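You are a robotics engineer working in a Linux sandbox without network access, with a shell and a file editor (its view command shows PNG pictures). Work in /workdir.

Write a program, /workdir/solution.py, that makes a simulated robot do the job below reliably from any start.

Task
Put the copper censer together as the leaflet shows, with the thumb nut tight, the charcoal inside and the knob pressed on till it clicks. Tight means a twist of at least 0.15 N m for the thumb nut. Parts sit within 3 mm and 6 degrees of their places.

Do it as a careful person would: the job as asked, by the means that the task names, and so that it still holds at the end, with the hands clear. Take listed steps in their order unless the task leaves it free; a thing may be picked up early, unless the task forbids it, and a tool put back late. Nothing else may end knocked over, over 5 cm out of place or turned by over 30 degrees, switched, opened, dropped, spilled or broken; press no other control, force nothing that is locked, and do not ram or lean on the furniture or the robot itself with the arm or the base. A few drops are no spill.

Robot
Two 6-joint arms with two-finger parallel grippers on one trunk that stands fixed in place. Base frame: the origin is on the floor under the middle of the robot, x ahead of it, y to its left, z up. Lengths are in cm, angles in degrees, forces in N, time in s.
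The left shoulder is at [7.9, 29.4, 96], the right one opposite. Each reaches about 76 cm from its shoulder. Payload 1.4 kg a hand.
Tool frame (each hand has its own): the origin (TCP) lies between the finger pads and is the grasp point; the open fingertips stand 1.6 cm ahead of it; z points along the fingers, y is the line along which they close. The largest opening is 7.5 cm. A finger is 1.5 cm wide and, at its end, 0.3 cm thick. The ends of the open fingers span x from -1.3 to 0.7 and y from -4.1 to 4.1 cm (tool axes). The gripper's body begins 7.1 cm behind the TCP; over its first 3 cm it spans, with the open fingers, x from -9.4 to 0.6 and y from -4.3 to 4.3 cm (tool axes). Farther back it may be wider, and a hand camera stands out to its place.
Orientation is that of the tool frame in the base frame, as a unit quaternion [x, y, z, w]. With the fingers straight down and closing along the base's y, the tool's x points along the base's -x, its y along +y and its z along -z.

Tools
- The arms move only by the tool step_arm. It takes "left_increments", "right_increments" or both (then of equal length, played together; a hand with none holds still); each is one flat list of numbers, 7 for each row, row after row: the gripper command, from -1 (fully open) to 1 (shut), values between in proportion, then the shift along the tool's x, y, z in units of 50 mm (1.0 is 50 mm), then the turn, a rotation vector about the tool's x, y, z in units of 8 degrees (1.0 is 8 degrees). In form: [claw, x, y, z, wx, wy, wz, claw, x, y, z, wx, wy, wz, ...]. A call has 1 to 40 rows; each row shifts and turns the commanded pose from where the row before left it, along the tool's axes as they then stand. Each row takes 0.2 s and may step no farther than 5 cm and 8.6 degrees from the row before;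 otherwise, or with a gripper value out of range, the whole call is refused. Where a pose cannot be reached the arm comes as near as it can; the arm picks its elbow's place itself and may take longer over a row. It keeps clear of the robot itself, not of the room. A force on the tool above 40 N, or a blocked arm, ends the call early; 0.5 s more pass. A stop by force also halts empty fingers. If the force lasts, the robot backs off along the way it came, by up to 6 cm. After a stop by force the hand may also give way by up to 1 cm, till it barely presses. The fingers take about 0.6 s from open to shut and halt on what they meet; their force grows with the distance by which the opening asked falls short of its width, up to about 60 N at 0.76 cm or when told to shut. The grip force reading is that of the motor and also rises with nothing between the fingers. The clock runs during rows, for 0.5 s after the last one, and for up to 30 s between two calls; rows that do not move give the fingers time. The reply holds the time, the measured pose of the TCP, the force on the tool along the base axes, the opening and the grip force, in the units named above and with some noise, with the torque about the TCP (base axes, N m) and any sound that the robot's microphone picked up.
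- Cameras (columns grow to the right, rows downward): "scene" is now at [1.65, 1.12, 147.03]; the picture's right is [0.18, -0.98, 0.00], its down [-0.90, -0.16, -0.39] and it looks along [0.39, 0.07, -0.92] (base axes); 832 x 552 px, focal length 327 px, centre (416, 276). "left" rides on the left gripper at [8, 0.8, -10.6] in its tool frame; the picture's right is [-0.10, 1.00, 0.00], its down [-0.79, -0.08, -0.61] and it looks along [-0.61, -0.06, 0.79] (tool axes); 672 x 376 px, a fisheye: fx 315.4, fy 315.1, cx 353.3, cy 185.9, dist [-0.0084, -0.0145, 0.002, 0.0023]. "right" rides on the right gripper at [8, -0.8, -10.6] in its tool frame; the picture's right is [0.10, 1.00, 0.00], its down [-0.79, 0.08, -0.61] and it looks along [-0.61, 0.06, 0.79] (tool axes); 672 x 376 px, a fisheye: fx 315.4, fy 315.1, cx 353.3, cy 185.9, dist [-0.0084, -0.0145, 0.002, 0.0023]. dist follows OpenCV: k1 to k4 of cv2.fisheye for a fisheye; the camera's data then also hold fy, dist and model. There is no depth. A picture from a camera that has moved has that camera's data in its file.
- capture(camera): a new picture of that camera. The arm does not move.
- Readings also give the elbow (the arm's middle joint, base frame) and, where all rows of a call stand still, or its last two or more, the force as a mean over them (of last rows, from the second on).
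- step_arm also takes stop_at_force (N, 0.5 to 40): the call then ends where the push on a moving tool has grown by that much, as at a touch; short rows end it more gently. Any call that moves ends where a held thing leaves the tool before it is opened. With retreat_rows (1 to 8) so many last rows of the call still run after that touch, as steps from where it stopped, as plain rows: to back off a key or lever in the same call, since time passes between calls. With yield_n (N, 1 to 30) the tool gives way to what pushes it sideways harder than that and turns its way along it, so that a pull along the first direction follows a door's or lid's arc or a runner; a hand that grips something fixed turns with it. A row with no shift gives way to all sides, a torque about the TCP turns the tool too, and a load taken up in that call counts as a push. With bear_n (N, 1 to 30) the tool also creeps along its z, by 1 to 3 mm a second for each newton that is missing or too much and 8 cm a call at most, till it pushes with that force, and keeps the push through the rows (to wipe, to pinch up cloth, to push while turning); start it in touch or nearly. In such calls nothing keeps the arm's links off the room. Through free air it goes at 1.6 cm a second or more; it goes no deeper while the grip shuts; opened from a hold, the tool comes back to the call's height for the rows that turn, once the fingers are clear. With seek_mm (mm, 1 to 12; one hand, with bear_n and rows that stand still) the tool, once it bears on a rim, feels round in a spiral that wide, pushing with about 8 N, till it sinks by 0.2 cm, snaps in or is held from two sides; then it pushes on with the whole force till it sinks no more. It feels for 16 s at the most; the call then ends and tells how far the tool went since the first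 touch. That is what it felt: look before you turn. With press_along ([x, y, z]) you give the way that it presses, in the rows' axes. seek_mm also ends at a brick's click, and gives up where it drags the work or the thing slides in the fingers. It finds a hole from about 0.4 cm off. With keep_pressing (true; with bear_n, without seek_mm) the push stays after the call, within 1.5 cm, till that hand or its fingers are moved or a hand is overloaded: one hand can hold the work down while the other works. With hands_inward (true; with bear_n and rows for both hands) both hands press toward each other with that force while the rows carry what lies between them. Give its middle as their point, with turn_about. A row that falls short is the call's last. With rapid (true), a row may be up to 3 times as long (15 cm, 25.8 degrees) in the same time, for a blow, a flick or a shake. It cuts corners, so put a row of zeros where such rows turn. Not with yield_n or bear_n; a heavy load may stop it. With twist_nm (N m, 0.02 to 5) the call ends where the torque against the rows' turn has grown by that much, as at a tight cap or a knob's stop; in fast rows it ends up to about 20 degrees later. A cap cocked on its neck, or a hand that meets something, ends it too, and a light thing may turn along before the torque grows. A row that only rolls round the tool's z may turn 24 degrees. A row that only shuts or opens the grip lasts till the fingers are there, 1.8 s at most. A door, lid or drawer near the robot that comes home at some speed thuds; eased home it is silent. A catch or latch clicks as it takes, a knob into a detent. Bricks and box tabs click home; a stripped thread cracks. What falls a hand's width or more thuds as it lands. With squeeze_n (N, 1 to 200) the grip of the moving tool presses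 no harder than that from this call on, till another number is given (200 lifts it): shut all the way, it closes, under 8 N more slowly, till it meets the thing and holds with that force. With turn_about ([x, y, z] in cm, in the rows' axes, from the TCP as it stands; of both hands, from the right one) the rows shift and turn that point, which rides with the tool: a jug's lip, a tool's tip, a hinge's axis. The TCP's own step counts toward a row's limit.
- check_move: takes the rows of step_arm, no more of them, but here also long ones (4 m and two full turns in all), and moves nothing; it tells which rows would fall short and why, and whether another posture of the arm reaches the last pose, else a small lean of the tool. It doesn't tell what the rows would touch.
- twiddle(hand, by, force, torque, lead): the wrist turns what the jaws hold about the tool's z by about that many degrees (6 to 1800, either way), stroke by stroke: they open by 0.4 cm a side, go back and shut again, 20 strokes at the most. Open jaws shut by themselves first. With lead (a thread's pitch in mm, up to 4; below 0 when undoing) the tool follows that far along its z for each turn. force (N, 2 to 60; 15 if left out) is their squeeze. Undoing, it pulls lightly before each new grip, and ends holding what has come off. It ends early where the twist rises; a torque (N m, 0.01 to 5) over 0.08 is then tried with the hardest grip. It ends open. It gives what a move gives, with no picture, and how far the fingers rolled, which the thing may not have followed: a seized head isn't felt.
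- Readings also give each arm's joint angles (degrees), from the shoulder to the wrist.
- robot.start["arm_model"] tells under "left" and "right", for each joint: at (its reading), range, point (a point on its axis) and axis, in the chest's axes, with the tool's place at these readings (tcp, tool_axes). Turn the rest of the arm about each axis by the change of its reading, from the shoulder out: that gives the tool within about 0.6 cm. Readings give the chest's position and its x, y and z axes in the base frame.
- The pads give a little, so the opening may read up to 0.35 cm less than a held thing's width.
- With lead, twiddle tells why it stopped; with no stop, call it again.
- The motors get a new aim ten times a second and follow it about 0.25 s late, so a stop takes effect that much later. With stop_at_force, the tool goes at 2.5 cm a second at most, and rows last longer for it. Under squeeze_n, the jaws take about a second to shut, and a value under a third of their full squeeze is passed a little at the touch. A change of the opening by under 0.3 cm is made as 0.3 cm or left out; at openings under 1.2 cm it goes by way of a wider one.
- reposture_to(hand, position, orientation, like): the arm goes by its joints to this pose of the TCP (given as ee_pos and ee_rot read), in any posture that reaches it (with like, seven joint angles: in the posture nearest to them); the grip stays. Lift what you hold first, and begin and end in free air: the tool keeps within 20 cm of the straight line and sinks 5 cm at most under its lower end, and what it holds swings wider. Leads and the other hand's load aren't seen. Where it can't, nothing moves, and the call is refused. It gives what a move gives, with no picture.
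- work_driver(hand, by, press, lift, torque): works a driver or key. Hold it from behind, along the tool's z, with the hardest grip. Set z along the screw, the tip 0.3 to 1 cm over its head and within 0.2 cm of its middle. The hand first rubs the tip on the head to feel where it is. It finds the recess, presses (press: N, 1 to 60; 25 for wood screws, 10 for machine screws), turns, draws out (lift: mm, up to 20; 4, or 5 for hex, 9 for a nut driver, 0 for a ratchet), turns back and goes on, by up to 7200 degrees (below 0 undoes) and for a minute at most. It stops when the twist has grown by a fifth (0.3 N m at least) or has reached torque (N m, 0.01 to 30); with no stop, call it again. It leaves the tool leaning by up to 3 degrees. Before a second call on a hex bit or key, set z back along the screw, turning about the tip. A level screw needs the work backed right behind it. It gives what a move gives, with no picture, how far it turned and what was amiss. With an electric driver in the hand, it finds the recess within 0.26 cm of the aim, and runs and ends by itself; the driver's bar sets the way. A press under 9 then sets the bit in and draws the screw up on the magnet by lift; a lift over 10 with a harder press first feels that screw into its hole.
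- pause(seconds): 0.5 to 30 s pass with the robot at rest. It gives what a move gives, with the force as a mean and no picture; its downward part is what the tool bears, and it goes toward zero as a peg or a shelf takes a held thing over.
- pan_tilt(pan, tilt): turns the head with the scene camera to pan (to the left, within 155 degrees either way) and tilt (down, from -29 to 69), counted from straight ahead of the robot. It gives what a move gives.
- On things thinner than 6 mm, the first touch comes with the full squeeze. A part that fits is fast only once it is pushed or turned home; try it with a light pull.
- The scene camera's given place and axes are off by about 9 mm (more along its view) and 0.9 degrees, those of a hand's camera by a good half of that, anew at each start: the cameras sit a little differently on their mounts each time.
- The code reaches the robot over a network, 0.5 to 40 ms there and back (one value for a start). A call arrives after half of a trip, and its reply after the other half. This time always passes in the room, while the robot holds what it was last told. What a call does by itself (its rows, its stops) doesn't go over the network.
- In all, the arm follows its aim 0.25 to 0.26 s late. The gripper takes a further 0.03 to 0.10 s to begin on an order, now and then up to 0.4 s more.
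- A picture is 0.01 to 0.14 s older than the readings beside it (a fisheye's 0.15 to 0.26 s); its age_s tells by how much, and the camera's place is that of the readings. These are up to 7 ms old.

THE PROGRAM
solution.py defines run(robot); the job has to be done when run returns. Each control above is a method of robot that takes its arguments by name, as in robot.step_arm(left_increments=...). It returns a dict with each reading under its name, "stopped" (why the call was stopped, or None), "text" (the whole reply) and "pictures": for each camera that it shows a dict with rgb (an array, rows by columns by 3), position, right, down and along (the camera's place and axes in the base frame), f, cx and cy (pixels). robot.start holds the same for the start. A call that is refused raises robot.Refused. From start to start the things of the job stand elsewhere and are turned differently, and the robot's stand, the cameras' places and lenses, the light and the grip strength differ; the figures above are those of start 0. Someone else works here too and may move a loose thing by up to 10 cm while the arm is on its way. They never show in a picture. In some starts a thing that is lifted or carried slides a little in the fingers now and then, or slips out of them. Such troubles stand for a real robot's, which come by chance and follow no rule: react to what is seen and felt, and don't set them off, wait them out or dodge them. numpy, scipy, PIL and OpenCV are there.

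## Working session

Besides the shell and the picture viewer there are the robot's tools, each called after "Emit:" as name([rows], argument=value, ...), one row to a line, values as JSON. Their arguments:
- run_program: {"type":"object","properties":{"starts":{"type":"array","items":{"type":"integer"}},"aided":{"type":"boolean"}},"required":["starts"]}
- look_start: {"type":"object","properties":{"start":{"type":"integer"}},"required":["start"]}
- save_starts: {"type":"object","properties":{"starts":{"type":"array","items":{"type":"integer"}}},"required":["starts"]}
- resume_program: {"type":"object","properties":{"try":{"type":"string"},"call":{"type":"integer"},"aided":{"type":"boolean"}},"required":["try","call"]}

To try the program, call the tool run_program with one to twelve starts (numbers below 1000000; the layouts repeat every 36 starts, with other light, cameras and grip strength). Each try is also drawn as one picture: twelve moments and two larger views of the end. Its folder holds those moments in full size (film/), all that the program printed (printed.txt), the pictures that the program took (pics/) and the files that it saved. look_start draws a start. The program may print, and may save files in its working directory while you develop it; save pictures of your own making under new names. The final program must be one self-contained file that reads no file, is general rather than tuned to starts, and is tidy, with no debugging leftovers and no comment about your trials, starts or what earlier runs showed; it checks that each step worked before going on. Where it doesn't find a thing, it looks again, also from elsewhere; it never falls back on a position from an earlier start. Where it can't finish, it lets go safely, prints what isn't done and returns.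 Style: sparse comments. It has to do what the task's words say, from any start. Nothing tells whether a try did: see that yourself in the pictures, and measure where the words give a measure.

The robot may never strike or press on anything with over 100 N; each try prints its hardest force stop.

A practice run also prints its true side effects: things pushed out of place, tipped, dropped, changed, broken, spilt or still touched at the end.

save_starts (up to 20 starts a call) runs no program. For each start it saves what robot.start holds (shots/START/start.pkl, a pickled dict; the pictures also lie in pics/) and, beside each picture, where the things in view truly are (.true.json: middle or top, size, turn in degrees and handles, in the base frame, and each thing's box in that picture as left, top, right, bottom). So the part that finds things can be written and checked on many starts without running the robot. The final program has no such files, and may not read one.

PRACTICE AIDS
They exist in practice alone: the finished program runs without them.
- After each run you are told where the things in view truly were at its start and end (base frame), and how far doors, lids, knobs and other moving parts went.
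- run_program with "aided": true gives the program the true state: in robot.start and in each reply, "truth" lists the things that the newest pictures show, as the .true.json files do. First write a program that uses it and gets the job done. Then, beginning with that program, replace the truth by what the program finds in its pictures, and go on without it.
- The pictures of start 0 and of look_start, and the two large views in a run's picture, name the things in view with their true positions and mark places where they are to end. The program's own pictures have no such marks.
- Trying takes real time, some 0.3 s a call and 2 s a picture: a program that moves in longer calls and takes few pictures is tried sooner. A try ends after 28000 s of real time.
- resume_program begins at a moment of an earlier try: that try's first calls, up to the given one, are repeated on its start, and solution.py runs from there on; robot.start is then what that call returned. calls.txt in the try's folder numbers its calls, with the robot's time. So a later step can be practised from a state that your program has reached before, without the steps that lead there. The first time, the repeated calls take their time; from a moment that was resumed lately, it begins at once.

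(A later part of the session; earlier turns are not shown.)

```bash
cd /workdir/dev; cat vision.py shapes.py seats.py
```

```text
class Camera:
    """A picture with the place of the camera that took it."""

    def __init__(self, shot):
        self.rgb = np.asarray(shot['rgb'], np.float32)
        self.size = np.array(self.rgb.shape[1::-1])
        self.at = np.array(shot['position'], float)
        self.R = Rotation.from_matrix(np.array([shot['right'], shot['down'], shot['along']]).T).as_matrix()
        self.f = np.array([shot['f'], shot.get('fy', shot['f'])])
        self.centre = np.array([shot['cx'], shot['cy']])
        self.dist = np.array(shot['dist']) if shot.get('model') == 'fisheye' else None

    def bend(self, angle):
        return angle * (1 + sum(k * angle ** (2 * i + 2) for i, k in enumerate(self.dist)))

    def project(self, points):
        c = (points - self.at) @ self.R
        if self.dist is None:
            return c[..., :2] / np.maximum(c[..., 2:], 1e-3) * self.f + self.centre
        r = np.maximum(np.hypot(c[..., :1], c[..., 1:2]), 1e-9)
        return c[..., :2] / r * self.bend(np.minimum(np.arctan2(r, c[..., 2:]), 1.5)) * self.f + self.centre

    def rays(self, pixels):
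        m = (pixels - self.centre) / self.f
        if self.dist is None:
            return unit(np.concatenate([m, np.ones_like(m[..., :1])], -1)) @ self.R.T
        r = np.maximum(np.linalg.norm(m, axis=-1, keepdims=True), 1e-9)
        angle = r.copy()
        for _ in range(6):
            angle += r - self.bend(angle)
        return np.concatenate([m / r * np.sin(angle), np.cos(angle)], -1) @ self.R.T

    def sees(self, pixels, margin=3):
        inside = np.all((pixels >= margin) & (pixels < self.size - margin), -1)
        if self.dist is not None:
            inside &= np.linalg.norm((pixels - self.centre) / self.f, axis=-1) < 1.03
        return inside


def sample(image, pixels):
    pixels = pixels.astype(np.float32)
    return cv2.remap(image, pixels[..., 0], pixels[..., 1], cv2.INTER_LINEAR, borderMode=cv2.BORDER_REPLICATE)


class Shape:
    """A solid of revolution. Each piece is a material with its profile (r, z), run with the solid on the left."""

    def __init__(self, *pieces, creases=(), solid=True):
        a, b, stuff, joined = [], [], [], []
        for material, profile in pieces:
            profile = np.array(profile, float).reshape(-1, 2)
            a += list(profile[:-1])
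            b += list(profile[1:])
            stuff += [material] * (len(profile) - 1)
            joined += [True] * (len(profile) - 2) + [False]
        self.solid, self.creases = solid, np.array(creases, float).reshape(-1, 2)
        self.a, self.b, self.stuff = np.array(a), np.array(b), np.array(stuff)
        self.run = unit(self.b - self.a)
        self.normal = np.c_[self.run[:, 1], -self.run[:, 0]]
        self.radius, self.height = np.maximum(self.a, self.b).max(0)
        self.corners = [i for i in np.flatnonzero(joined) if self.run[i] @ self.normal[i + 1] > 0]

    def hit(self, eye, rays):
        """Distance along each ray to the surface and the piece of the profile that it meets; in the shape's frame."""
        d = rays[:, None, :]
        nr, nz = self.normal.T
        c = (self.normal * self.a).sum(1)
        g0, g1 = c - nz * eye[2], -nz * d[..., 2]
        A = nr ** 2 * (d[..., 0] ** 2 + d[..., 1] ** 2) - g1 ** 2
        B = nr ** 2 * (d[..., 0] * eye[0] + d[..., 1] * eye[1]) - g0 * g1
        C = nr ** 2 * (eye[0] ** 2 + eye[1] ** 2) - g0 ** 2
        square = np.where(np.abs(nr) < 1e-6, 0, B * B - A * C)
        root = np.sqrt(np.maximum(square, 0))
        best = np.full(A.shape, np.inf)
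        for sign in (-1, 1):
            t = (-B + sign * root) / np.where(np.abs(A) < 1e-12, 1e-12, A)
            r = np.hypot(eye[0] + t * d[..., 0], eye[1] + t * d[..., 1]) - self.a[:, 0]
            z = eye[2] + t * d[..., 2] - self.a[:, 1]
            along = r * self.run[:, 0] + z * self.run[:, 1]
            on = (square >= 0) & (t > 0) & (np.abs(r * nr + z * nz) < 1e-4)
            on &= (along >= 0) & (along <= np.linalg.norm(self.b - self.a, axis=1))
            best = np.where(on, np.minimum(best, t), best)
        return best.min(1), best.argmin(1)

    def edges(self, eye, gap):
        """Points where an edge may show, with tangent, outward way, piece of the profile and whether it is a crease."""
        rho, phi0 = max(np.hypot(eye[0], eye[1]), 1e-6), np.arctan2(eye[1], eye[0])
        nr, nz = self.normal.T
        level = nr * self.a[:, 0] - nz * (eye[2] - self.a[:, 1])
        out = []

        def add(r, z, phi, n, circle, i, crease):
            c, s, o = np.cos(phi + phi0), np.sin(phi + phi0), np.ones_like(phi)
            tangent = [-s, c, 0 * o] if circle else [self.run[i, 0] * c, self.run[i, 0] * s, self.run[i, 1] * o]
            out.append(np.c_[r * c, r * s, z * o, *tangent, n[0] * c, n[0] * s, n[1] * o, i * o, crease * o])

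        def around(r):
            n = max(12, int(2 * np.pi * r / gap))
            return (np.arange(n) + 0.5) * 2 * np.pi / n

        for i in self.corners:
            phi = around(self.b[i, 0])
            phi = phi[(nr[i] * rho * np.cos(phi) > level[i]) != (nr[i + 1] * rho * np.cos(phi) > level[i + 1])]
            add(*self.b[i], phi, self.normal[i] + self.normal[i + 1], True, i, False)
        for i in np.flatnonzero((nr > 0.05) & (np.abs(level) < nr * rho)):
            n = int(np.linalg.norm(self.b[i] - self.a[i]) / gap + 0.5)
            r, z = (self.a[i] + (np.arange(n)[:, None] + 0.5) / max(n, 1) * (self.b[i] - self.a[i])).T
            for sign in (-1, 1):
                add(r, z, np.full(n, sign * np.arccos(level[i] / (nr[i] * rho))), self.normal[i], False, i, False)
        for r, z in self.creases:
            add(r, z, around(max(r, 0.6)), (-1, 0), True, np.linalg.norm(self.b - (r, z), axis=1).argmin(), True)
        out = np.vstack(out)
        return out[:, :3], out[:, 3:6], out[:, 6:9], out[:, 9].astype(int), out[:, 10] > 0


class Body:
    """A shape standing at `at` (the middle of its underside), with its axis along `up`."""

    def __init__(self, shape, at, up=UP):
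        self.shape, self.at, self.up = shape, np.array(at, float), unit(np.array(up, float))

    def axes(self):
        x = unit(np.cross([0.0, 1.0, 0.0] if abs(self.up[1]) < 0.9 else UP, self.up))
        return np.c_[x, np.cross(self.up, x), self.up]

    def point(self, height):
        return self.at + height * self.up

    def moved(self, R, shift):
        return Body(self.shape, R @ self.at + shift, R @ self.up)

    def hit(self, eye, rays):
        R = self.axes()
        return self.shape.hit((eye - self.at) @ R, rays @ R)

    def overlaps(self, other, eye):
        ways = [body.point(body.shape.height / 2) - eye for body in (self, other)]
        sizes = [np.hypot(body.shape.radius, body.shape.height / 2) for body in (self, other)]
        spread = sum(np.arcsin(min(size / np.linalg.norm(way), 1)) for size, way in zip(sizes, ways))
        return unit(ways[0]) @ unit(ways[1]) > np.cos(spread)

    def outline(self, cam, others=(), gap=2.5):
        """Visible edge points: in space, in the picture, their outward normals there, materials, and creases."""
        R = self.axes()
        pixel = np.linalg.norm(self.point(self.shape.height / 2) - cam.at) / cam.f[0]
        X, tangent, way, piece, crease = self.shape.edges((cam.at - self.at) @ R, gap * pixel)
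        X, tangent, way = X @ R.T + self.at, tangent @ R.T, way @ R.T
        far = np.linalg.norm(X - cam.at, axis=1)
        out = unit(np.cross(tangent, X - cam.at))
        out *= np.where((out * way).sum(1) < 0, -1, 1)[:, None]
        keep = self.hit(cam.at, unit(X - cam.at + out * 0.004 * ~crease[:, None]))[0] > far - 0.12
        behind, what = self.hit(cam.at, unit(X + 1.5 * pixel * out - cam.at))
        stuff = self.shape.stuff[piece]
        keep &= crease | np.isinf(behind) | (self.shape.stuff[what] != stuff)
        for other in filter(lambda other: self.overlaps(other, cam.at), others):
            for step in (-2, 2):
                behind, what = other.hit(cam.at, unit(X + step * pixel * out - cam.at))
                keep &= behind > far
                if step > 0:
                    keep &= crease | np.isinf(behind) | (other.shape.stuff[what] != stuff)
        uv = cam.project(X)
        along = unit(cam.project(X + 0.01 * tangent) - uv + 1e-12)
        normal = np.c_[along[:, 1], -along[:, 0]]
        normal *= np.sign(((cam.project(X + 0.01 * out) - uv) * normal).sum(1))[:, None]
        keep &= cam.sees(uv)
        return X[keep], uv[keep], normal[keep], stuff[keep], crease[keep]


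SHAPES = {
    'foot': Shape(('green', [0, 0, 5.29, 0, 5.59, 0.31, 5.59, 1.56, 4.89, 2.24, 3.6, 2.4, 0.29, 2.4]), ('brass', [0.29, 2.4,
                  0.29, 9.11, 0.19, 9.29, 0, 9.29]), solid=False),
    'stem': Shape(('wood', [0.36, 0, 1.39, 0, 1.39, 0.84, 0.98, 1.28, 1.27, 1.87, 1.27, 2.08, 0.98, 2.65, 1.4, 3.12,
                  1.4, 3.97, 0.36, 3.97, 0.36, 0]), creases=[0.36, 3.97]),
    'dish': Shape(('brass', [1, 0, 2.76, 0, 2.8, 1.18, 2.63, 1.18, 2.59, 0.22, 0.31, 0.22, 0.31, 0, 1, 0])),
    'bowl': Shape(('copper', [0.28, 0, 1.6, 0, 1.6, 0.4, 1.1, 0.8, 1.1, 1.2, 2.75, 1.37, 3.81, 2.16, 4.29, 3.02, 4.66,
                  3.94, 4.84, 4.96, 4.5, 4.96, 4.41, 3.94, 4.04, 3.02, 2.8, 1.79, 0.28, 1.79, 0.28, 0]), creases=[4.5,
                  4.96, 0.28, 1.79]),
    'nut': Shape(('brass', [0.29, 0, 0.93, 0, 0.93, 0.49, 1.37, 0.49, 1.37, 1.25, 1.24, 1.38, 0.29, 1.38, 0.29, 0]),
                  creases=[0.29, 1.38]),
    'pan': Shape(('black', [0, 2.57, 2.3, 2.57, 2.3, 0, 2.48, 0, 2.47, 3.27, 2.3, 3.27, 2.3, 2.77, 0, 2.77])),
    'disc': Shape(('black', [0, 0, 1.55, 0, 1.64, 0.09, 1.64, 1.19, 1.55, 1.28, 0, 1.28])),
    'lid': Shape(('copper', [0, 0, 4.46, 0, 4.46, 0.56, 4.94, 0.56, 4.94, 0.78, 4.65, 0.78, 4.36, 1.9, 3.5, 2.98,
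                  2.65, 3.62, 0.84, 4.1]), ('brass', [0.84, 4.1, 0.84, 5.57, 0.35, 5.57, 0.35, 6.32, 0.23, 6.47, 0,
                  6.47])),
    'knob': Shape(('wood', [0, 0, 1.01, 0, 1.23, 0.37, 1.23, 1.62, 0.56, 2.42, 0, 2.5])),
}
SEATS = {'foot': 0.0, 'stem': 2.4, 'dish': 6.4, 'bowl': 6.67, 'nut': 8.45, 'pan': 8.45, 'disc': 11.22, 'lid': 11.07,
         'knob': 16.68}
ROD = 9.29
NAMES = {'foot': 'foot', 'stem': 'stem', 'dish': 'ash dish', 'bowl': 'bowl', 'nut': 'thumb nut', 'pan': 'fire pan',
         'disc': 'charcoal', 'lid': 'lid', 'knob': 'knob'}
PITCH, STROKE, TURNING_WIDTH = 0.1, 106, 4.0
```

```bash
cd /workdir/dev; cat sight.py fingers.py survey.py bench.py
```

```text
def ramp(x, a, b):
    return np.clip((x - a) / (b - a), 0, 1)


def table_colour(cam):
    """The grey of the table's middle, which the other colours are measured against."""
    grid = np.stack(np.meshgrid(np.arange(43, 55, 0.5), np.arange(-20, 20, 0.5), [TABLE]), -1).reshape(1, -1, 3)
    uv = cam.project(grid)
    px = sample(cv2.blur(cam.rgb, (3, 3)), uv)[cam.sees(uv)]
    px = px[px.mean(1) > 0.6 * np.percentile(px.mean(1), 75)]
    tint = np.log((px[:, 0] + px[:, 1] + 8) / (px[:, 2] + 4))
    return np.median(px[tint <= np.percentile(tint, 50)], 0)


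def materials(cam, grey):
    """For each material, a map of how much each pixel looks like it."""
    c = np.log((cv2.GaussianBlur(cam.rgb, (0, 0), 0.7) + 4) / (grey + 4)).astype(np.float32)
    u, v, light = c[..., 0] - c[..., 1], c[..., 1] - c[..., 2], c[..., 1]
    yellow = ramp(v - 1.3 * u, 0.12, 0.32)
    red = ramp(u, 0.14, 0.22) * (1 - yellow)
    shiny = u + 0.25 * light
    smooth = cv2.GaussianBlur(np.dstack([u, v]), (0, 0), 1.0)
    return {'green': ramp(u, -0.035, -0.075) * ramp(v, 0.03, 0.09) * ramp(light, -1.1, -0.8),
            'brass': yellow * ramp(u, 0.0, 0.08),
            'copper': red * ramp(shiny, 0.12, 0.24),
            'wood': red * ramp(shiny, 0.36, 0.22) * ramp(light, -0.25, -0.5),
            'black': ramp(light, -0.65, -0.9) * ramp(u, 0.2, 0.1),
            'table': ramp(np.abs(smooth[..., 0]), 0.09, 0.05) * ramp(np.abs(smooth[..., 1]), 0.08, 0.05)
            * ramp(light, -0.8, -0.6) * ramp(light, 0.3, 0.2)}


def stuff_along(cam, stuff, pixels):
    out = np.zeros(pixels.shape[:2], np.float32)
    for material in set(stuff):
        out[stuff == material] = sample(cam.looks[material], pixels[stuff == material])
    return out


def search(cam, bodies, reach, others=(), scales=(1.0,)):
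    """Slide the bodies' outline over the picture, up to `reach` cm; gives the best score and the shift in space."""
    uv, normal, stuff, core = [], [], [], []
    for body in bodies:
        _, at, out, material, crease = body.outline(cam, [b for b in [*bodies, *others] if b is not body])
        uv, normal, stuff = [*uv, *at[~crease]], [*normal, *out[~crease]], [*stuff, *material[~crease]]
        core += list((at[~crease] + cam.project(body.point(body.shape.height / 2))) / 2)
    if len(uv) < 12:
        return None, np.zeros(3)
    uv, normal, stuff, core = (np.array(v)[::1 + len(uv) // 90] for v in (uv, normal, stuff, core))
    middle = np.mean([body.point(body.shape.height / 2) for body in bodies], 0)
    far, centre = np.linalg.norm(middle - cam.at), cam.project(middle)
    pixel = far / cam.f[0]
    band = np.clip(0.14 * max(body.shape.radius for body in bodies) / pixel, 1.5, 4)
    n = min(int(reach / pixel / (0.6 * band)) + 1, 60)
    steps = np.arange(-n, n + 1) * 0.6 * band
    shifts = np.stack(np.meshgrid(steps, steps), -1).reshape(1, -1, 2)
    best = (-1.0, None, None)
    for scale in scales:
        at, deep = (centre + (p - centre) * scale for p in (uv, core))
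        inner, within, outer = (stuff_along(cam, stuff, p[:, None] + shifts) for p in
                                (at - band * normal, deep, at + band * normal))
        shown = 1 - sample(cam.hidden, at[:, None] + shifts)
        share = 0.25 * (len(bodies) == 1 and bodies[0].shape.solid)
        score = (shown * ((1 - share) * inner + share * within - outer)).sum(0)
        score /= np.maximum(shown.sum(0), 0.45 * len(at))
        if score.max() > best[0]:
            best = (float(score.max()), shifts[0, score.argmax()], scale)
    score, shift, scale = best
    return score, cam.at + cam.rays(centre + shift) * far / scale - middle


def match(cam, body, others, reach):
    """Look across the outline for the picture's edges; gives the points, normals, offsets in pixels and weights."""
    X, uv, normal, stuff, crease = body.outline(cam, others)
    keep = sample(cam.hidden, uv[None])[0] < 0.5 if len(X) else slice(None)
    X, uv, normal, stuff, crease = X[keep], uv[keep], normal[keep], stuff[keep], crease[keep]
    if not len(X):
        return X, normal, np.zeros(0), np.zeros(0), crease
    s = np.arange(-reach - 3, reach + 3.1, 0.5)
    line = uv[:, None] + s[:, None] * normal[:, None]
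    beside = normal[:, None, ::-1] * [1, -1]
    colour = sum(sample(cam.rgb, line + k * beside) for k in (-1, 0, 1)) / 3
    change = colour[:, 8:-4] - colour[:, 4:-8]
    slope = np.linalg.norm(colour[:, 2:] - colour[:, :-2], axis=2)
    slope = cv2.GaussianBlur(slope, (5, 1), 1.0)
    like = stuff_along(cam, stuff, line)
    inside, outside = like[:, 1:-11], like[:, 11:-1]
    fits = np.where(crease[:, None], inside * ramp(-change.sum(2) / (colour[:, 4:-8].sum(2) + 20), 0.03, 0.3),
                    np.clip(inside - outside, 0, 1))
    mid = slope[:, 5:-5]
    peak = (mid >= slope[:, 4:-6]) & (mid > slope[:, 6:-4])
    merit = peak * fits * np.sqrt(mid) * np.exp(-0.5 * (s[6:-6] / reach) ** 2)
    rows, k = np.arange(len(X)), merit.argmax(1)
    a, b, c = (slope[rows, k + 5 + i] for i in (-1, 0, 1))
    offset = s[k + 6] + 0.25 * (a - c) / np.minimum(a - 2 * b + c, -1e-6)
    weight = (merit[rows, k] > 0) * ramp(fits[rows, k], 0.15, 0.6) * ramp(b, 2, 9)
    return X, normal, np.where(weight > 0, offset, 0), weight, crease


def pull(cam, X, normal):
    """How many pixels each edge point moves along its normal for each cm that it moves in space."""
    uv = cam.project(X)
    return np.stack([((cam.project(X + 1e-3 * e) - uv) * normal).sum(1) * 1e3 for e in np.eye(3)], 1)


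def evidence(cam, body, others, reach):
    """The edges found for a body: points, pulls, offsets, weights for a fit, and the share that fits."""
    X, normal, offset, weight, crease = match(cam, body, others, reach)
    share = ((weight > 0.05) & (np.abs(offset) < 1.0))[~crease].sum() / max((~crease).sum(), 15)
    weight = weight / (1 + (offset / (0.25 * reach)) ** 2) ** 2
    return X, pull(cam, X, normal), offset, weight / 0.4 ** 2 / (1 + weight.sum() / 50), share


def fit_body(cam, body, others, loose, tilt, start=None):
    """Fit a body's place and axis to the picture, within about `loose` cm and `tilt` degrees of where it is."""
    prior = np.diag(1 / np.r_[np.ones(3) * loose, np.ones(3) * np.radians(tilt)] ** 2)
    middle, x = body.point(body.shape.height / 2), np.r_[np.zeros(3) if start is None else start, 0, 0, 0]
    for reach in (6, 4, 3, 2, 2, 0):
        fitted = body.moved(turn(x[3:]), middle + x[:3] - turn(x[3:]) @ middle)
        if reach:
            X, G, offset, weight, share = evidence(cam, fitted, others, reach)
            J = np.c_[G, np.cross(X - middle - x[:3], G)]
            x += np.linalg.solve(J.T @ (J * weight[:, None]) + prior, J.T @ (weight * offset) - prior @ x)
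    return fitted, share


FINGER = np.array([[0.86, 0.18, 1.3], [0.86, 0.62, -1.3], [0.86, 2.35, -5.6],
                   [-0.14, 0.0, 1.25], [-2.64, 0.0, -1.3], [-7.04, 0.1, -5.6]])


def finger_corners(side, width):
    """The outer edge on the camera's side, then the inner edge on the far side; from the tip up, in tool axes."""
    return (FINGER + [0, width / 2, 0]) * [1, side, 1]


def find_mount(cam, p, R, width):
    """How far the camera sits from its stated place (tool axes), from the fingers' outline; with the contrast found."""
    points, normals = [], []
    for side in (1, -1):
        v = finger_corners(side, width) @ R.T + p
        middle = cam.project(v[[1, 4]]).mean(0)
        for a, b in ((v[0], v[1]), (v[1], (v[1] + v[2]) / 2), (v[3] * 0.7 + v[4] * 0.3, v[4])):
            line = a + np.linspace(0.05, 0.95, 10)[:, None] * (b - a)
            across = unit(cam.project(b) - cam.project(a))[::-1] * [1, -1]
            points.append(line)
            normals.append(np.tile(across * np.sign(across @ (cam.project(line[5]) - middle)), (10, 1)))
    points, normals = np.vstack(points), np.vstack(normals)
    grey = cv2.GaussianBlur(cam.rgb.mean(2), (0, 0), 0.6)
    best, score = np.zeros(3), 0.0
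    for step, n, band in ((0.15, 10, 3.0), (0.05, 7, 1.5), (0.02, 5, 1.0)):
        k = np.arange(-n, n + 1) * step
        shifts = best + np.stack(np.meshgrid(k, k, k), -1).reshape(-1, 3)
        uv = cam.project(points - (shifts @ R.T)[:, None])
        inner, outer = sample(grey, uv - band * normals), sample(grey, uv + band * normals)
        contrast = ((outer - inner) / (outer + inner + 10)).mean(1)
        best, score = shifts[contrast.argmax()], max(score, contrast.max())
    return best, score


def finger_mask(cam, p, R, width):
    mask = np.zeros(cam.rgb.shape[:2], np.uint8)
    u = np.linspace(0, 1, 8)[:, None]
    for side in (1, -1):
        v = finger_corners(side, width)
        v = np.vstack([v, v[:3] * [1, 0, 1] + [0, side * width / 2, 0]]).reshape(3, 3, 3)
        for a, b in zip(u[:-1], u[1:]):
            for k, stretch in ((0, 1.0), (1, 1.3)):
                piece = np.vstack([v[:, k] + stretch * t * (v[:, k + 1] - v[:, k]) for t in (a, b)])
                cv2.fillConvexPoly(mask, cv2.convexHull(np.int32(cam.project(piece @ R.T + p).round())), 1)
    y = np.linspace(-1, 1, 15) * (width / 2 + 3)
    body = np.r_[np.c_[0.7 + 0 * y, y, -6.2 + 0 * y], np.c_[0.7 + 0 * y, -y, -14 + 0 * y]]
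    cv2.fillPoly(mask, [np.int32(cam.project(body @ R.T + p))], 1)
    return cv2.dilate(mask, cv2.getStructuringElement(cv2.MORPH_ELLIPSE, (7, 7))).astype(np.float32)


def on_level(cam, point, z):
    """Where the ray through a point meets the level z."""
    return cam.at + (point - cam.at) * (z - cam.at[2]) / (point[2] - cam.at[2])


def ring(n):
    angle = np.arange(n) * 2 * np.pi / n
    return np.c_[np.cos(angle), np.sin(angle), 0 * angle]


def table_around(cam, body):
    """The share of the ground round a body that looks like the table."""
    rings = np.stack([body.at + ring(24) * (body.shape.radius + gap) for gap in (1.2, 2.2)])
    free = np.isinf(body.hit(cam.at, unit(rings.reshape(-1, 3) - cam.at))[0])
    return float(sample(cam.looks['table'], cam.project(rings)).ravel()[free].mean())


def find_on_table(cam, group, known):
    """Where the scene picture best shows a group of bodies (the first on the table), apart from known ones."""
    base = group[0]
    best, half = (0.55 if base.shape.solid else 0.4, None), UP * np.mean([b.point(b.shape.height / 2)[2] - TABLE for b in group])
    tile = np.stack(np.meshgrid(np.arange(-4, 4.1, 0.5), np.arange(-4, 4.1, 0.5), [min(half[2], 2.5)]), -1)[:, :, 0]
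    for x in np.arange(25, 78, 7.0):
        for y in np.arange(-56, 57, 7.0):
            at = np.array([x, y, TABLE])
            uv = cam.project(at + tile)
            if (sample(cam.looks[base.shape.stuff[0]], uv) * cam.sees(uv)).sum() < 4:
                continue
            for reach, scales in ((4.0, (1.0,)), (0.8, (0.95, 1.05))):
                score, shift = search(cam, [b.moved(np.eye(3), at - base.at) for b in group], reach, scales=scales)
                at = on_level(cam, at + shift + half, TABLE + half[2]) - half
            ray = unit(at + half - cam.at)[None]
            if score and score > best[0] and all(np.isinf(other.hit(cam.at, ray)[0][0]) for other in known):
                score *= ramp(table_around(cam, Body(base.shape, at)), 0.1, 0.45)
                best = max(best, (score, at), key=lambda b: b[0])
    return best[1]


def find_bounds(cam, parts):
    """The table's front edge (x), the span of y that surely is table, and the leaflet's foot (x, least y, most y)."""
    low = min(part.at[1] - part.shape.radius for part in parts)
    high = max(part.at[1] + part.shape.radius for part in parts)
    xs, ys = np.arange(18, 85, 0.5), np.arange(low - 5, high + 5, 0.5)
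    uv = cam.project(np.stack(np.meshgrid(xs, ys, [TABLE], indexing='ij'), -1)[:, :, 0])
    table = sample(cam.looks['table'], uv)[:, np.abs(ys - (low + high) / 2) < 20].mean(1) > 0.8
    front = min([part.at[0] - part.shape.radius for part in parts] + list(xs[table][:1] + 2.0))
    colour = sample(cv2.blur(cam.rgb, (3, 3)), uv) / cam.grey
    paper = (colour.min(2) > 1.05) & (colour[..., 1] > 1.13) & (xs > front + 15)[:, None]
    rows = np.flatnonzero(paper.sum(1) > 40)
    if not len(rows):
        return front, (low, high), (max(part.at[0] + part.shape.radius for part in parts), low, high)
    span = ys[paper[rows[0]:rows[0] + 6].mean(0) > 0.5]
    return front, (low, high), (xs[rows[0]] - 1.0, np.median(span) - 24, np.median(span) + 24)


class Part(Body):
    def __init__(self, name, at):
        super().__init__(SHAPES[name], at)
        self.name, self.doubt, self.fitted = name, 2.0, name == 'foot'


class Bench:
    """What is known of the parts, and the ways of looking at them."""

    def __init__(self, robot):
        self.link = Link(robot)
        self.arms = self.link.arms
        self.parts, self.sighted, self.twists = {}, {}, []
        self.scene_shift, self.bounds = np.zeros(3), None

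    def standing(self):
        parts = [self.parts[name] for name in SHAPES if name in self.parts]
        return [part for part in parts if all(arm.load is not part for arm in self.arms)]

    def groups(self):
        """The censer as far as it is built, then each loose part."""
        stack = [part for part in self.standing() if part.fitted]
        return [stack] * bool(stack) + [[part] for part in self.standing() if not part.fitted]

    def scene(self, tilt=57):
        self.link.call('pan_tilt', pan=0, tilt=tilt)
        cam = Camera(self.link.call('capture', camera='scene')['pictures']['scene'])
        cam.at = cam.at + self.scene_shift
        cam.grey = table_colour(cam)
        cam.looks, cam.hidden = materials(cam, cam.grey), np.zeros(cam.rgb.shape[:2], np.float32)
        return cam

    def picture(self, arm):
        """A picture of the hand's camera, with the tool's pose."""
        arm.rest()
        cam = Camera(self.link.call('capture', camera=arm.name)['pictures'][arm.name])
        p, R, axes, _ = arm.chain(arm.q)
        if arm.mount is None:
            offset, contrast = find_mount(cam, p, R, arm.width)
            if contrast < 0.25:
                raise Trouble(f'the {arm.name} camera does not show its fingers')
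            arm.mount = ((cam.at - p) @ R, R.T @ cam.R, offset)
        place, facing, offset = arm.mount
        R = cam.R @ facing.T
        p, R = cam.at - R @ place + arm.shift, turn(arm.twist @ axes[3:]) @ R
        cam.at, cam.R = p + R @ (place + offset), R @ facing
        if arm.grey is None:
            arm.grey = table_colour(cam)
        cam.looks, cam.hidden = materials(cam, arm.grey), finger_mask(cam, p, R, arm.width)
        return cam, p, R

    def look(self, arm, wanted=None):
        """Fit the hand's true pose, the held part and the places of the parts in view; gives the parts seen."""
        cam, p, R = self.picture(arm)
        gone = np.linalg.norm(arm.p - arm.seen_from)
        arm.doubt = arm.doubt + np.diag(np.r_[[0.05 + 0.008 * gone] * 3, [np.radians(0.3 + 0.025 * gone)] * 3] ** 2)
        arm.seen_from = arm.p
        if arm.load:
            self.check_hold(arm, cam, p, R)
        held = [arm.hold.moved(R, p)] if arm.load else []
        found = []
        for group in self.groups():
            middle = np.mean([part.point(part.shape.height / 2) for part in group], 0)
            far = np.linalg.norm(middle - cam.at)
            if far < 48 and unit(middle - cam.at) @ cam.R[:, 2] > 0.45:
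                blur = np.sqrt(group[0].doubt ** 2 + arm.doubt[0, 0] + arm.doubt[3, 3] * far ** 2)
                reach = np.clip(2.5 * blur, 2.5 if wanted in group else 1.0, 4.5)
                others = [part for part in self.standing() if part not in group] + held
                score, shift = search(cam, group, reach, others, (0.95, 1.0, 1.05) if blur > 0.8 else (1.0,))
                dbg('   search', group[-1].name, score and round(score, 2), shift, round(reach, 1))
                if score and score > (0.5 if group[0].shape.solid else 0.35):
                    found.append((group, middle, shift))
        seen = self.fit_view(arm, cam, p, found, held)
        arm.view = cam
        dbg_look(self, arm, cam, seen)
        return seen

    def fit_view(self, arm, cam, p, found, held):
        """Least squares for the hand's pose (six numbers) and each found group's place on the table (two each)."""
        n = 6 + 2 * len(found)
        prior = np.diag(np.r_[np.zeros(6), np.repeat([group[0].doubt ** -2 for group, _, _ in found], 2)])
        prior[:6, :6] = np.linalg.inv(arm.doubt)

        def rows(i, X, G):
            J = np.zeros((len(G), n))
            J[:, :6], J[:, 6 + 2 * i:8 + 2 * i] = -np.c_[G, np.cross(X - p, G)], G[:, :2]
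            return J

        H, g = prior.copy(), np.zeros(n)
        for i, (_, middle, shift) in enumerate(found):
            G = Body(None, middle, middle + shift - cam.at).axes().T * [[1], [1], [0.08]]
            G *= cam.f[0] / np.linalg.norm(middle - cam.at) / 1.5
            J = rows(i, middle, G)
            H, g = H + J.T @ J, g + J.T @ G @ shift
        x, at, R, shares = np.linalg.solve(H, g), cam.at, cam.R, []
        for reach in (6, 4, 3, 2, 2, 0):
            cam.at, cam.R = p + x[:3] + turn(x[3:6]) @ (at - p), turn(x[3:6]) @ R
            if not reach:
                break
            bodies = {part: Body(part.shape, part.at, part.up) for part in self.standing()}
            for i, (group, _, _) in enumerate(found):
                for part in group:
                    bodies[part].at[:2] += x[6 + 2 * i:8 + 2 * i]
            front = [body.moved(turn(x[3:6]), p + x[:3] - turn(x[3:6]) @ p) for body in held]
            H, g, shares = prior.copy(), -prior @ x, []
            for i, (group, _, _) in enumerate(found):
                fits = []
                for part in group:
                    others = [body for other, body in bodies.items() if other is not part] + front
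                    X, G, offset, weight, share = evidence(cam, bodies[part], others, reach)
                    J = rows(i, X, G)
                    H, g = H + J.T @ (J * weight[:, None]), g + J.T @ (weight * offset)
                    fits.append((share, len(X) + 1e-6))
                shares.append(np.average(*np.array(fits).T[:1], weights=np.array(fits)[:, 1]))
            x = x + np.linalg.solve(H, g)
        dbg('   fit', x[:3], np.degrees(x[3:6]), ' '.join(f'{f[0][-1].name}:{s:.2f}' for f, s in zip(found, shares)))
        if min(shares, default=1) < 0.3:
            cam.at, cam.R = at, R
            return self.fit_view(arm, cam, p, [f for f, s in zip(found, shares) if s > min(shares)], held)
        arm.correct(x[:3], x[3:6])
        arm.doubt = np.linalg.inv(H)[:6, :6]
        for i, (group, _, _) in enumerate(found):
            for part in group:
                part.at[:2] += x[6 + 2 * i:8 + 2 * i]
                part.doubt = 0.5
        return [part for group, _, _ in found for part in group]

    def check_hold(self, arm, cam, p, R):
        """Follow the held part in the fingers."""
        body, others = arm.hold.moved(R, p), self.standing()
        fitted, share = fit_body(cam, body, others, 0.1, 1.5)
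        dbg('   hold', round(share, 2), (fitted.at - body.at) @ R, np.degrees(fitted.up - body.up) @ R)
        if share < 0.75:
            score, shift = search(cam, [body], 1.5, others)
            slid, better = fit_body(cam, body, others, 0.6, 8, shift)
            dbg('   hold again', score, round(better, 2), (slid.at - body.at) @ R, np.degrees(slid.up - body.up) @ R)
            if better > max(share + 0.15, 0.4):
                fitted, share = slid, better
        if share >= 0.3:
            arm.hold = fitted.moved(R.T, -R.T @ p)
```

```bash
cd /workdir/dev; cat plan.py hands.py
```

```text
Grip = namedtuple('Grip', 'height opening squeeze width weight lean most_lean')
GRIPS = {'foot': Grip(5.2, 3.5, 60, 0.55, 8, 15, 45),
         'stem': Grip(3.3, 5.0, 60, 2.7, 0.2, 15, 28),
         'dish': Grip(0.9, 7.5, 40, 5.55, 0.5, 15, 28),
         'bowl': Grip(4.0, 2.6, 60, 0.45, 1.5, 15, 28),
         'nut': Grip(1.1, 4.8, 50, 2.6, 0.5, 0, 0),
         'pan': Grip(2.6, 7.2, 20, 4.9, 0.8, 15, 28),
         'disc': Grip(1.1, 5.4, 10, 3.2, 0.1, 15, 22),
         'lid': Grip(4.9, 4.0, 50, 1.6, 1.5, 15, 28),
         'knob': Grip(1.3, 4.6, 60, 2.35, 0.1, 10, 20)}
PAD = np.array([0.0, 0.0, 1.0])
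RIM, RIM_SLOPE = 4.5, 11
FINGER_BALLS = np.array([[0.3, 0.15, 1.3, 0.35], [0.2, 0.25, 0.2, 0.5], [-1.0, 0.25, 0.0, 0.45], [0.0, 0.5, -1.5, 0.8],
                         [-2.3, 0.5, -1.5, 0.7], [-0.4, 0.9, -3.5, 1.2], [-4.0, 0.9, -3.5, 1.1], [-0.8, 1.4, -6.0, 1.6],
                         [-4.0, 1.4, -6.0, 1.6], [-6.5, 1.4, -6.0, 1.5]])
BODY_BALLS = np.array([[x, y, -8.7, 1.7] for x in (-1.0, -4.4, -7.8) for y in (-2.8, 0, 2.8)]
                      + [[8.0, 0, -10.6, 2.6], [4.0, 0, -11.5, 2.0]])


def grasp_pose(name, at, yaw, lean, side):
    """The tool's pose to hold a part that stands at `at`; the bowl is pinched by its rim, on the left or right."""
    R = attitude(yaw, lean, -RIM_SLOPE * side)
    return at + UP * GRIPS[name].height + side * RIM * attitude(yaw, 0)[:, 1] - R @ PAD, R


def least_lean(arm, p):
    """How far the tool has to lean for the arm to reach these points with ease."""
    lean = np.radians(np.arange(0, 61))
    out = np.linalg.norm(p[..., :2] - arm.base, axis=-1)[..., None] + 4.3 * np.cos(lean) - 24.1 * np.sin(lean) - 2
    up = p[..., 2:] + 24.1 * np.cos(lean) + 4.3 * np.sin(lean) - 96
    return (np.hypot(out, up) > 48.6).sum(-1)


def hand_balls(width, hold=None):
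    finger = FINGER_BALLS + [0, width / 2, 0, 0]
    balls = [finger, finger * [1, -1, 1, 1], BODY_BALLS]
    if hold is not None:
        for share in (0.5, 1.0):
            balls.append(np.c_[hold.at + ring(12) @ hold.axes().T * hold.shape.radius * share, np.full(12, 0.1)])
    return np.vstack(balls)


def posts(bodies):
    """Upright cylinders (x, y, radius, top) that enclose the bodies."""
    out = []
    for body in bodies:
        x, y, z = body.at
        out += [[x, y, body.shape.radius, z + body.shape.height]] if body.shape.solid else \
            [[x, y, body.shape.radius, z + SEATS['stem']], [x, y, 0.3, z + body.shape.height]]
    return np.array(out).reshape(-1, 4)


def room(p, R, balls, bodies, leaflet):
    """The least gap between the hand and the bodies, the leaflet and the robot's shelf, for one or many poses."""
    c = p[..., None, :] + balls[:, :3] @ np.swapaxes(R, -1, -2)
    gaps = [np.where((c[..., 1] > leaflet[1]) & (c[..., 1] < leaflet[2]),
                     0.92 * (leaflet[0] - c[..., 0]) + 0.39 * (c[..., 2] - TABLE), 99),
            np.hypot(np.maximum(c[..., 0] - 16, 0), np.maximum(np.abs(c[..., 2] - 87) - 4, 0))]
    for x, y, radius, top in posts(bodies):
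        aside, above = np.hypot(c[..., 0] - x, c[..., 1] - y) - radius, c[..., 2] - top
        gaps.append(np.where((aside > 0) & (above > 0), np.hypot(aside, above), np.maximum(aside, above)))
    return (np.min(gaps, 0) - balls[:, 3]).min(-1)


Route = namedtuple('Route', 'cost arm lean side yaw end_yaw')


class Planner(Bench):
    """Chooses the arm, the grasp and the places on the table."""

    def best_yaw(self, arm, name, at, lean, side, bodies, rise):
        """The cheapest clear heading for holding a part at `at` and up to `rise` above: (cost, yaw), or None."""
        if least_lean(arm, grasp_pose(name, at + UP * rise, arm.heading(at), lean, side)[0]) > lean + 3:
            return None
        options = []
        for twist in (0, 12, -12, 25, -25, 40, -40, 60, -60, 85, -85):
            p, R = grasp_pose(name, at, arm.heading(at) + twist, lean, side)
            gap = room(p + UP * [[0], [5]], R, hand_balls(GRIPS[name].opening), bodies, self.bounds[2]).min()
            if gap > 0.3:
                options.append((0.3 * abs(twist) + 20 * max(1.5 - gap, 0), twist, p, R))
        for cost, twist, p, R in sorted(options, key=lambda option: option[0]):
            q = arm.ik(p, R, spare=2)
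            if q is not None and arm.ik(p + UP * rise, R, q, spare=2) is not None:
                return cost, arm.heading(at) + twist
        return None

    def route(self, part, start, end, on_censer):
        """The best way for one hand to take a part from `start` to `end`, or None."""
        grip, best = GRIPS[part.name], None
        others = [other for other in self.standing() if other is not part]
        most = grip.most_lean if on_censer else 48
        rise = max(ROD - SEATS[part.name], 0) + 1.0 if on_censer else 2.0
        for lean in [*range(grip.lean, most, 4), most]:
            for arm in self.arms:
                for side in (1, -1) if part.name == 'bowl' else (0,):
                    if best and best.cost < lean:
                        return best
                    first = self.best_yaw(arm, part.name, start, lean, side, others, 2.0)
                    last = first and self.best_yaw(arm, part.name, end, lean, side,
                                                   [o for o in others if not (on_censer and o.fitted)], rise)
                    if last and (not best or lean + first[0] + 2 * last[0] < best.cost):
                        best = Route(lean + first[0] + 2 * last[0], arm, lean, side, first[1], last[1])
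        return best

    def spots(self, part):
        """Places on the table for a part, and their gaps to the other standing parts."""
        front, (low, high), leaflet = self.bounds
        radius = part.shape.radius
        xs, ys = np.arange(max(front + radius + 1.5, 30), 64, 1.0), np.arange(low + radius, high - radius, 1.0)
        spots = np.stack(np.meshgrid(xs, ys, [TABLE]), -1).reshape(-1, 3)
        spots = spots[spots[:, 0] + radius + 3 < leaflet[0]]
        others = [other for other in self.standing() if other is not part]
        gaps = [np.linalg.norm((spots - other.at)[:, :2], axis=1) - radius - other.shape.radius for other in others]
        return spots, others, np.array(gaps).reshape(len(others), len(spots))

    def choose_site(self):
        """Where to build: an upright hand must reach the nut, and the censer must not bar the way to other parts."""
        foot = self.parts['foot']
        spots, others, gaps = self.spots(foot)
        leans = np.array([least_lean(arm, spots + UP * 13.5) for arm in self.arms])
        near = np.min([np.linalg.norm(spots[:, :2] - arm.base, axis=1) for arm in self.arms], 0)
        cost = 30 * leans.min(0) + 0.6 * leans.max(0) + 4 * np.maximum(36 - near, 0)
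        cost += (30 * (gaps < 1.2) + 1.5 * np.clip(4 - gaps, 0, 3)).sum(0)
        for part, gap in zip(others, gaps):
            top, ways = TABLE + max(SEATS[part.name] + 1, ROD), []
            for arm in self.arms:
                lean = max(least_lean(arm, part.at + UP * 6), GRIPS[part.name].lean)
                for twist in (0, 25, -25):
                    p, R = grasp_pose(part.name, part.at, arm.heading(part.at) + twist, lean + abs(twist) / 8, 0)
                    balls = hand_balls(GRIPS[part.name].opening)
                    c = p + balls[:, :3] @ R.T
                    aside = np.linalg.norm(c[:, :2] - spots[:, None, :2], axis=2) - 5.2
                    free = (np.maximum(aside, c[:, 2] - top) - balls[:, 3]).min(1)
                    ways.append(0.2 * abs(twist) + 0.3 * lean + 50 * (lean > 45) + 10 * np.clip(2 - free, 0, 4))
            cost += np.where(gap < 1.2, 0.3 * 15, np.min(ways, 0))
        cost += 8 * (np.linalg.norm(spots - foot.at, axis=1) > 1)
        return spots[cost.argmin()]

    def staging(self, part, end, keep_off):
        """A route to a free place from where one hand can take the part on to the censer; with that place."""
        spots, _, gaps = self.spots(part)
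        grip = GRIPS[part.name]
        leans = np.array([least_lean(arm, spots + UP * (grip.height + 4)) for arm in self.arms])
        taking = np.array([max(least_lean(arm, part.at + UP * (grip.height + 3)), 15) for arm in self.arms])
        giving = np.array([least_lean(arm, end + UP * (grip.height + 4)) for arm in self.arms])
        onward = np.maximum(leans, giving[:, None]).min(0)
        gap = np.minimum(gaps.min(0), np.linalg.norm(spots - keep_off, axis=1) - 7 - part.shape.radius)
        cost = np.maximum(leans, taking[:, None]).min(0) + np.maximum(onward, grip.lean)
        cost = cost + 4 * np.maximum(6 - gap, 0) + 0.1 * np.linalg.norm(spots - part.at, axis=1)
        cost[(gap < 1.8) | (onward > grip.most_lean)] = np.inf
        best = None
        for _ in range(12):
            if np.isinf(cost.min(initial=np.inf)):
                break
            spot = spots[cost.argmin()]
            first = self.route(part, part.at, spot, False)
            last = first and self.route(part, spot, end, True)
            if last and (not best or first.cost + last.cost < best[0]):
                best = (first.cost + last.cost, first, spot)
            if best and best[0] < cost.min() + 8:
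                break
            cost[np.linalg.norm(spots - spot, axis=1) < 3] = np.inf
        if not best:
            raise Trouble(f'there is no way to bring the {NAMES[part.name]} within reach')
        return best[1:]


class Handler(Planner):
    """Takes parts up and puts them down."""

    def survey(self):
        """Park both arms and find the loose parts in the scene picture."""
        for arm in self.arms:
            self.park(arm)
        for tilt in (57, 50, 64):
            cam, known, self.sighted = self.scene(tilt), [], {}
            stack = [part for part in self.standing() if part.fitted] or [Part('foot', TABLE * UP)]
            placed = [part.name for part in self.parts.values() if part.fitted or part not in self.standing()]
            groups = [stack] * ('foot' not in placed or stack[0] is self.parts['foot'])
            groups += [[Part(name, TABLE * UP)] for name in ('lid', 'bowl', 'dish', 'pan', 'stem', 'disc', 'nut', 'knob')
                       if name not in placed]
            missing = []
            for group in groups:
                at = find_on_table(cam, group, known)
                if at is not None:
                    self.sighted[group[0].name], shift = at, at - group[0].at
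                    for part in group:
                        part.at, part.doubt = part.at + shift, 2.0 if self.bounds is None else 1.0
                        self.parts[part.name] = part
                    known += group
                else:
                    missing.append(NAMES[group[0].name])
            if not missing:
                break
        dbg('survey', {n: (a - true_at(n))[:2] if n in TRUTH else a for n, a in self.sighted.items()})
        if self.bounds is None:
            self.bounds = find_bounds(cam, known)
        if missing:
            raise Trouble('cannot find the ' + ', the '.join(missing))

    def get_bearings(self):
        """Each hand's camera looks over the table, which also shows how far the scene camera is off."""
        self.survey()
        middle = np.mean(list(self.sighted.values()), 0)
        for arm in self.arms:
            p = np.array([min(middle[0] - 8, 40), middle[1] * 0.5 + arm.side * 9, TABLE + 19])
            self.travel(arm, p, attitude(arm.heading(middle), 16))
            self.look(arm)
            self.park(arm)
        shift = np.median([self.parts[name].at - at for name, at in self.sighted.items()], 0)
        front, span, leaflet = self.bounds
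        self.bounds = (front + shift[0], np.add(span, shift[1]), np.add(leaflet, shift[[0, 1, 1]]))
        self.scene_shift = shift
        dbg('bounds', self.bounds, shift)

    def park(self, arm):
        p = np.array([20.0, arm.side * 50, 100])
        if np.linalg.norm(arm.p - p) > 5:
            if self.bounds is None:
                arm.follow(arm.sweep(arm.ik(p, attitude(arm.heading(p), 15))))
            else:
                self.travel(arm, p, attitude(arm.heading(p), 15), 4.0)

    def within_reach(self, arm, p, R):
        """The pose, leaning further out where the arm would not reach it otherwise."""
        out, across, _ = attitude(arm.heading(p), 0).T * [[-1], [1], [1]]
        more = max(least_lean(arm, p) - np.degrees(np.arcsin(R[:, 2] @ out)), 0)
        if arm.ik(p, R, arm.q, spare=1) is not None:
            return p, R
        for extra in np.arange(more, more + 25, 4):
            if arm.ik(p, turn(-np.radians(extra) * across) @ R, spare=1) is not None:
                return p, turn(-np.radians(extra) * across) @ R
        return p, R

    def travel(self, arm, p, R, step=2.5):
        """Go to a pose by the lowest way that is clear."""
        for other in self.arms:
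            if other is not arm and np.linalg.norm(p[:2] - [20, arm.side * 50]) > 5:
                self.park(other)
        balls = hand_balls(max(arm.width, FULL_OPEN * (1 - arm.claw) / 2), arm.hold)
        (p, R), best = self.within_reach(arm, p, R), None
        for z in np.arange(min(arm.p[2], p[2]), max(TABLE + 33, p[2] + 1), 2.0):
            start, end = (np.r_[at[:2], max(z, at[2])] for at in (arm.p, p))
            rise = arm.line(*self.within_reach(arm, start, arm.R), 2.0) if start[2] > arm.p[2] + 0.1 else [arm.q]
            over = arm.ik(*self.within_reach(arm, end, R))
            if rise is None or over is None:
                continue
            across = arm.sweep(over, step, rise[-1])
            sink = arm.line(p, R, 1.5, over) if end[2] > p[2] + 0.1 else []
            if sink is None:
                continue
            ps, Rs = (np.array(v) for v in zip(*map(arm.fk, arm.sweep(over, 1.0, rise[-1]))))
            gaps = np.minimum(room(ps, Rs, balls, self.standing(), self.bounds[2]),
                              (ps[:, 2:] + Rs[:, 2] @ balls[:, :3].T - balls[:, 3]).min(1) - TABLE)
            margin = np.min(gaps - np.clip(0.6 + 0.3 * np.linalg.norm(ps - p, axis=1), 0, 2.5))
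            if not best or margin > best[0]:
                best = (margin, rise + across + sink)
            if margin > 0:
                break
        if not best or best[0] < -2.5:
            raise Trouble(f'the {arm.name} arm has no clear way to {np.round(p)}')
        dbg('travel', arm.name, p, 'z', z, 'margin', round(best[0], 1), len(best[1]))
        arm.follow(best[1])
        dbg('   at', arm.p - p, np.degrees(turn_of(arm.R @ R.T)), 'sag', arm.sag)

    def sight(self, arm, part):
        if part not in self.look(arm, part):
            raise Trouble(f'the {NAMES[part.name]} is not where it was')

    def pick(self, part, route):
        arm, grip = route.arm, GRIPS[part.name]

        def pose(above):
            return grasp_pose(part.name, part.at + UP * above, route.yaw, route.lean, route.side)

        dbg('PICK', part.name, route[2:], arm.name)
        clear = part.shape.height - grip.height + 0.8
        arm.claw = 1 - 2 * grip.opening / FULL_OPEN
        self.travel(arm, *pose(clear + 3.5))
        self.sight(arm, part)
        arm.go(*self.within_reach(arm, *pose(clear + 0.5)))
        self.sight(arm, part)
        arm.go(*pose(0.1), step=0.7)
        self.sight(arm, part)
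        p, R = pose(0)
        dbg('   miss', arm.p - p)
        if abs(arm.p[2] - p[2] - 0.05) > 0.25 or np.linalg.norm((arm.p - p)[:2]) > 0.5:
            arm.go(p, R, step=0.5)
        arm.nudge(PAD, np.r_[(p + R @ PAD)[:2], (arm.p + arm.R @ PAD)[2]], 0.15, 3)
        dbg('   miss', arm.p - p)
        arm.grip(0, grip.squeeze, 6)
        dbg('   width', arm.width, 'moved', arm.p - p)
        if abs(arm.width - grip.width) > 0.3:
            raise Trouble(f'the fingers missed the {NAMES[part.name]}')
        arm.load, arm.hold, arm.style = part, part.moved(arm.R.T, -arm.R.T @ arm.p), (route.lean, route.side)
        arm.bear(grip.weight)
        if not route.side:
            arm.hold.at[1] -= arm.hold.point(grip.height)[1]
        p, R = self.within_reach(arm, arm.p + UP * 2.0, arm.R)
        for _ in range(5):
            arm.go(p, R, step=1.0)
            dbg('   lift', arm.p - p, arm.sag)
            if arm.p[2] > p[2] - 0.7:
                break
        self.look(arm)

    def holding_pose(self, arm, at, yaw):
        """The tool's pose that has the held part stand upright at `at`."""
        lean, side = arm.style
        R = attitude(yaw, lean, -RIM_SLOPE * side)
        R = turn(np.cross(R @ arm.hold.up, UP)) @ R
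        return at - R @ arm.hold.at, R

    def let_go(self, arm, gap):
        """Let the support take the weight, then open by `gap` on either side."""
        part = arm.load
        arm.bear(0)
        arm.press(PAD, 0)
        part.at[:2], part.doubt = arm.held().at[:2], 0.5
        arm.load = arm.hold = None
        arm.grip(min(arm.width + 2 * gap, FULL_OPEN), rows=4)

    def withdraw(self, arm, part):
        """Rise from a part; at first by the shoulder alone, so that the fingers do not stray sideways."""
        top = max(other.at[2] + other.shape.height for other in self.standing()
                  if np.linalg.norm((other.at - part.at)[:2]) < 1)
        arm.dip(PAD, min((arm.p + arm.R @ PAD)[2] + 1.6, part.at[2] + part.shape.height + 1.0))
        arm.go(*self.within_reach(arm, np.r_[arm.p[:2], max(top + 3.2, arm.p[2] + 1.0)], arm.R), step=1.0)

    def lower(self, arm, at, yaw, step=0.6, pushes=4):
        """Lower the held part till it rests at `at`; gives how far it stays above that."""
        arm.go(*self.holding_pose(arm, at - UP * 0.15, yaw), step=step, free=False)
        for _ in range(pushes):
            dbg('   lower', arm.held().at - at)
            if arm.held().at[2] < at[2] + 0.05:
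                break
            arm.push(-0.4 * UP)
        return arm.held().at[2] - at[2]

    def shift_part(self, part, route, spot):
        self.pick(part, route)
        self.put_down(route.arm, spot, route.end_yaw)

    def put_down(self, arm, spot, yaw):
        part = arm.load
        self.travel(arm, *self.holding_pose(arm, spot + UP * 2.0, yaw))
        self.look(arm)
        self.lower(arm, spot, yaw)
        self.look(arm)
        part.at[2] = TABLE
        self.let_go(arm, 0.6)
        self.withdraw(arm, part)
        self.sight(arm, part)

    def put_aside(self, arm):
        """Stand what the hand holds on the roomiest place that it reaches."""
        part, (lean, side) = arm.load, arm.style
        spots, others, gaps = self.spots(part)
        cost = 3 * np.maximum(least_lean(arm, spots + UP * 9) - lean, 0) - np.minimum(gaps.min(0), 7)
        for spot in spots[np.argsort(cost + 0.02 * np.abs(np.linalg.norm(spots[:, :2] - arm.base, axis=1) - 42))[:200:4]]:
            way = self.best_yaw(arm, part.name, spot, lean, side, others, 2.0)
            if way:
                return self.put_down(arm, spot, way[1])
        raise Trouble(f'there is no room for the {NAMES[part.name]}')
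```

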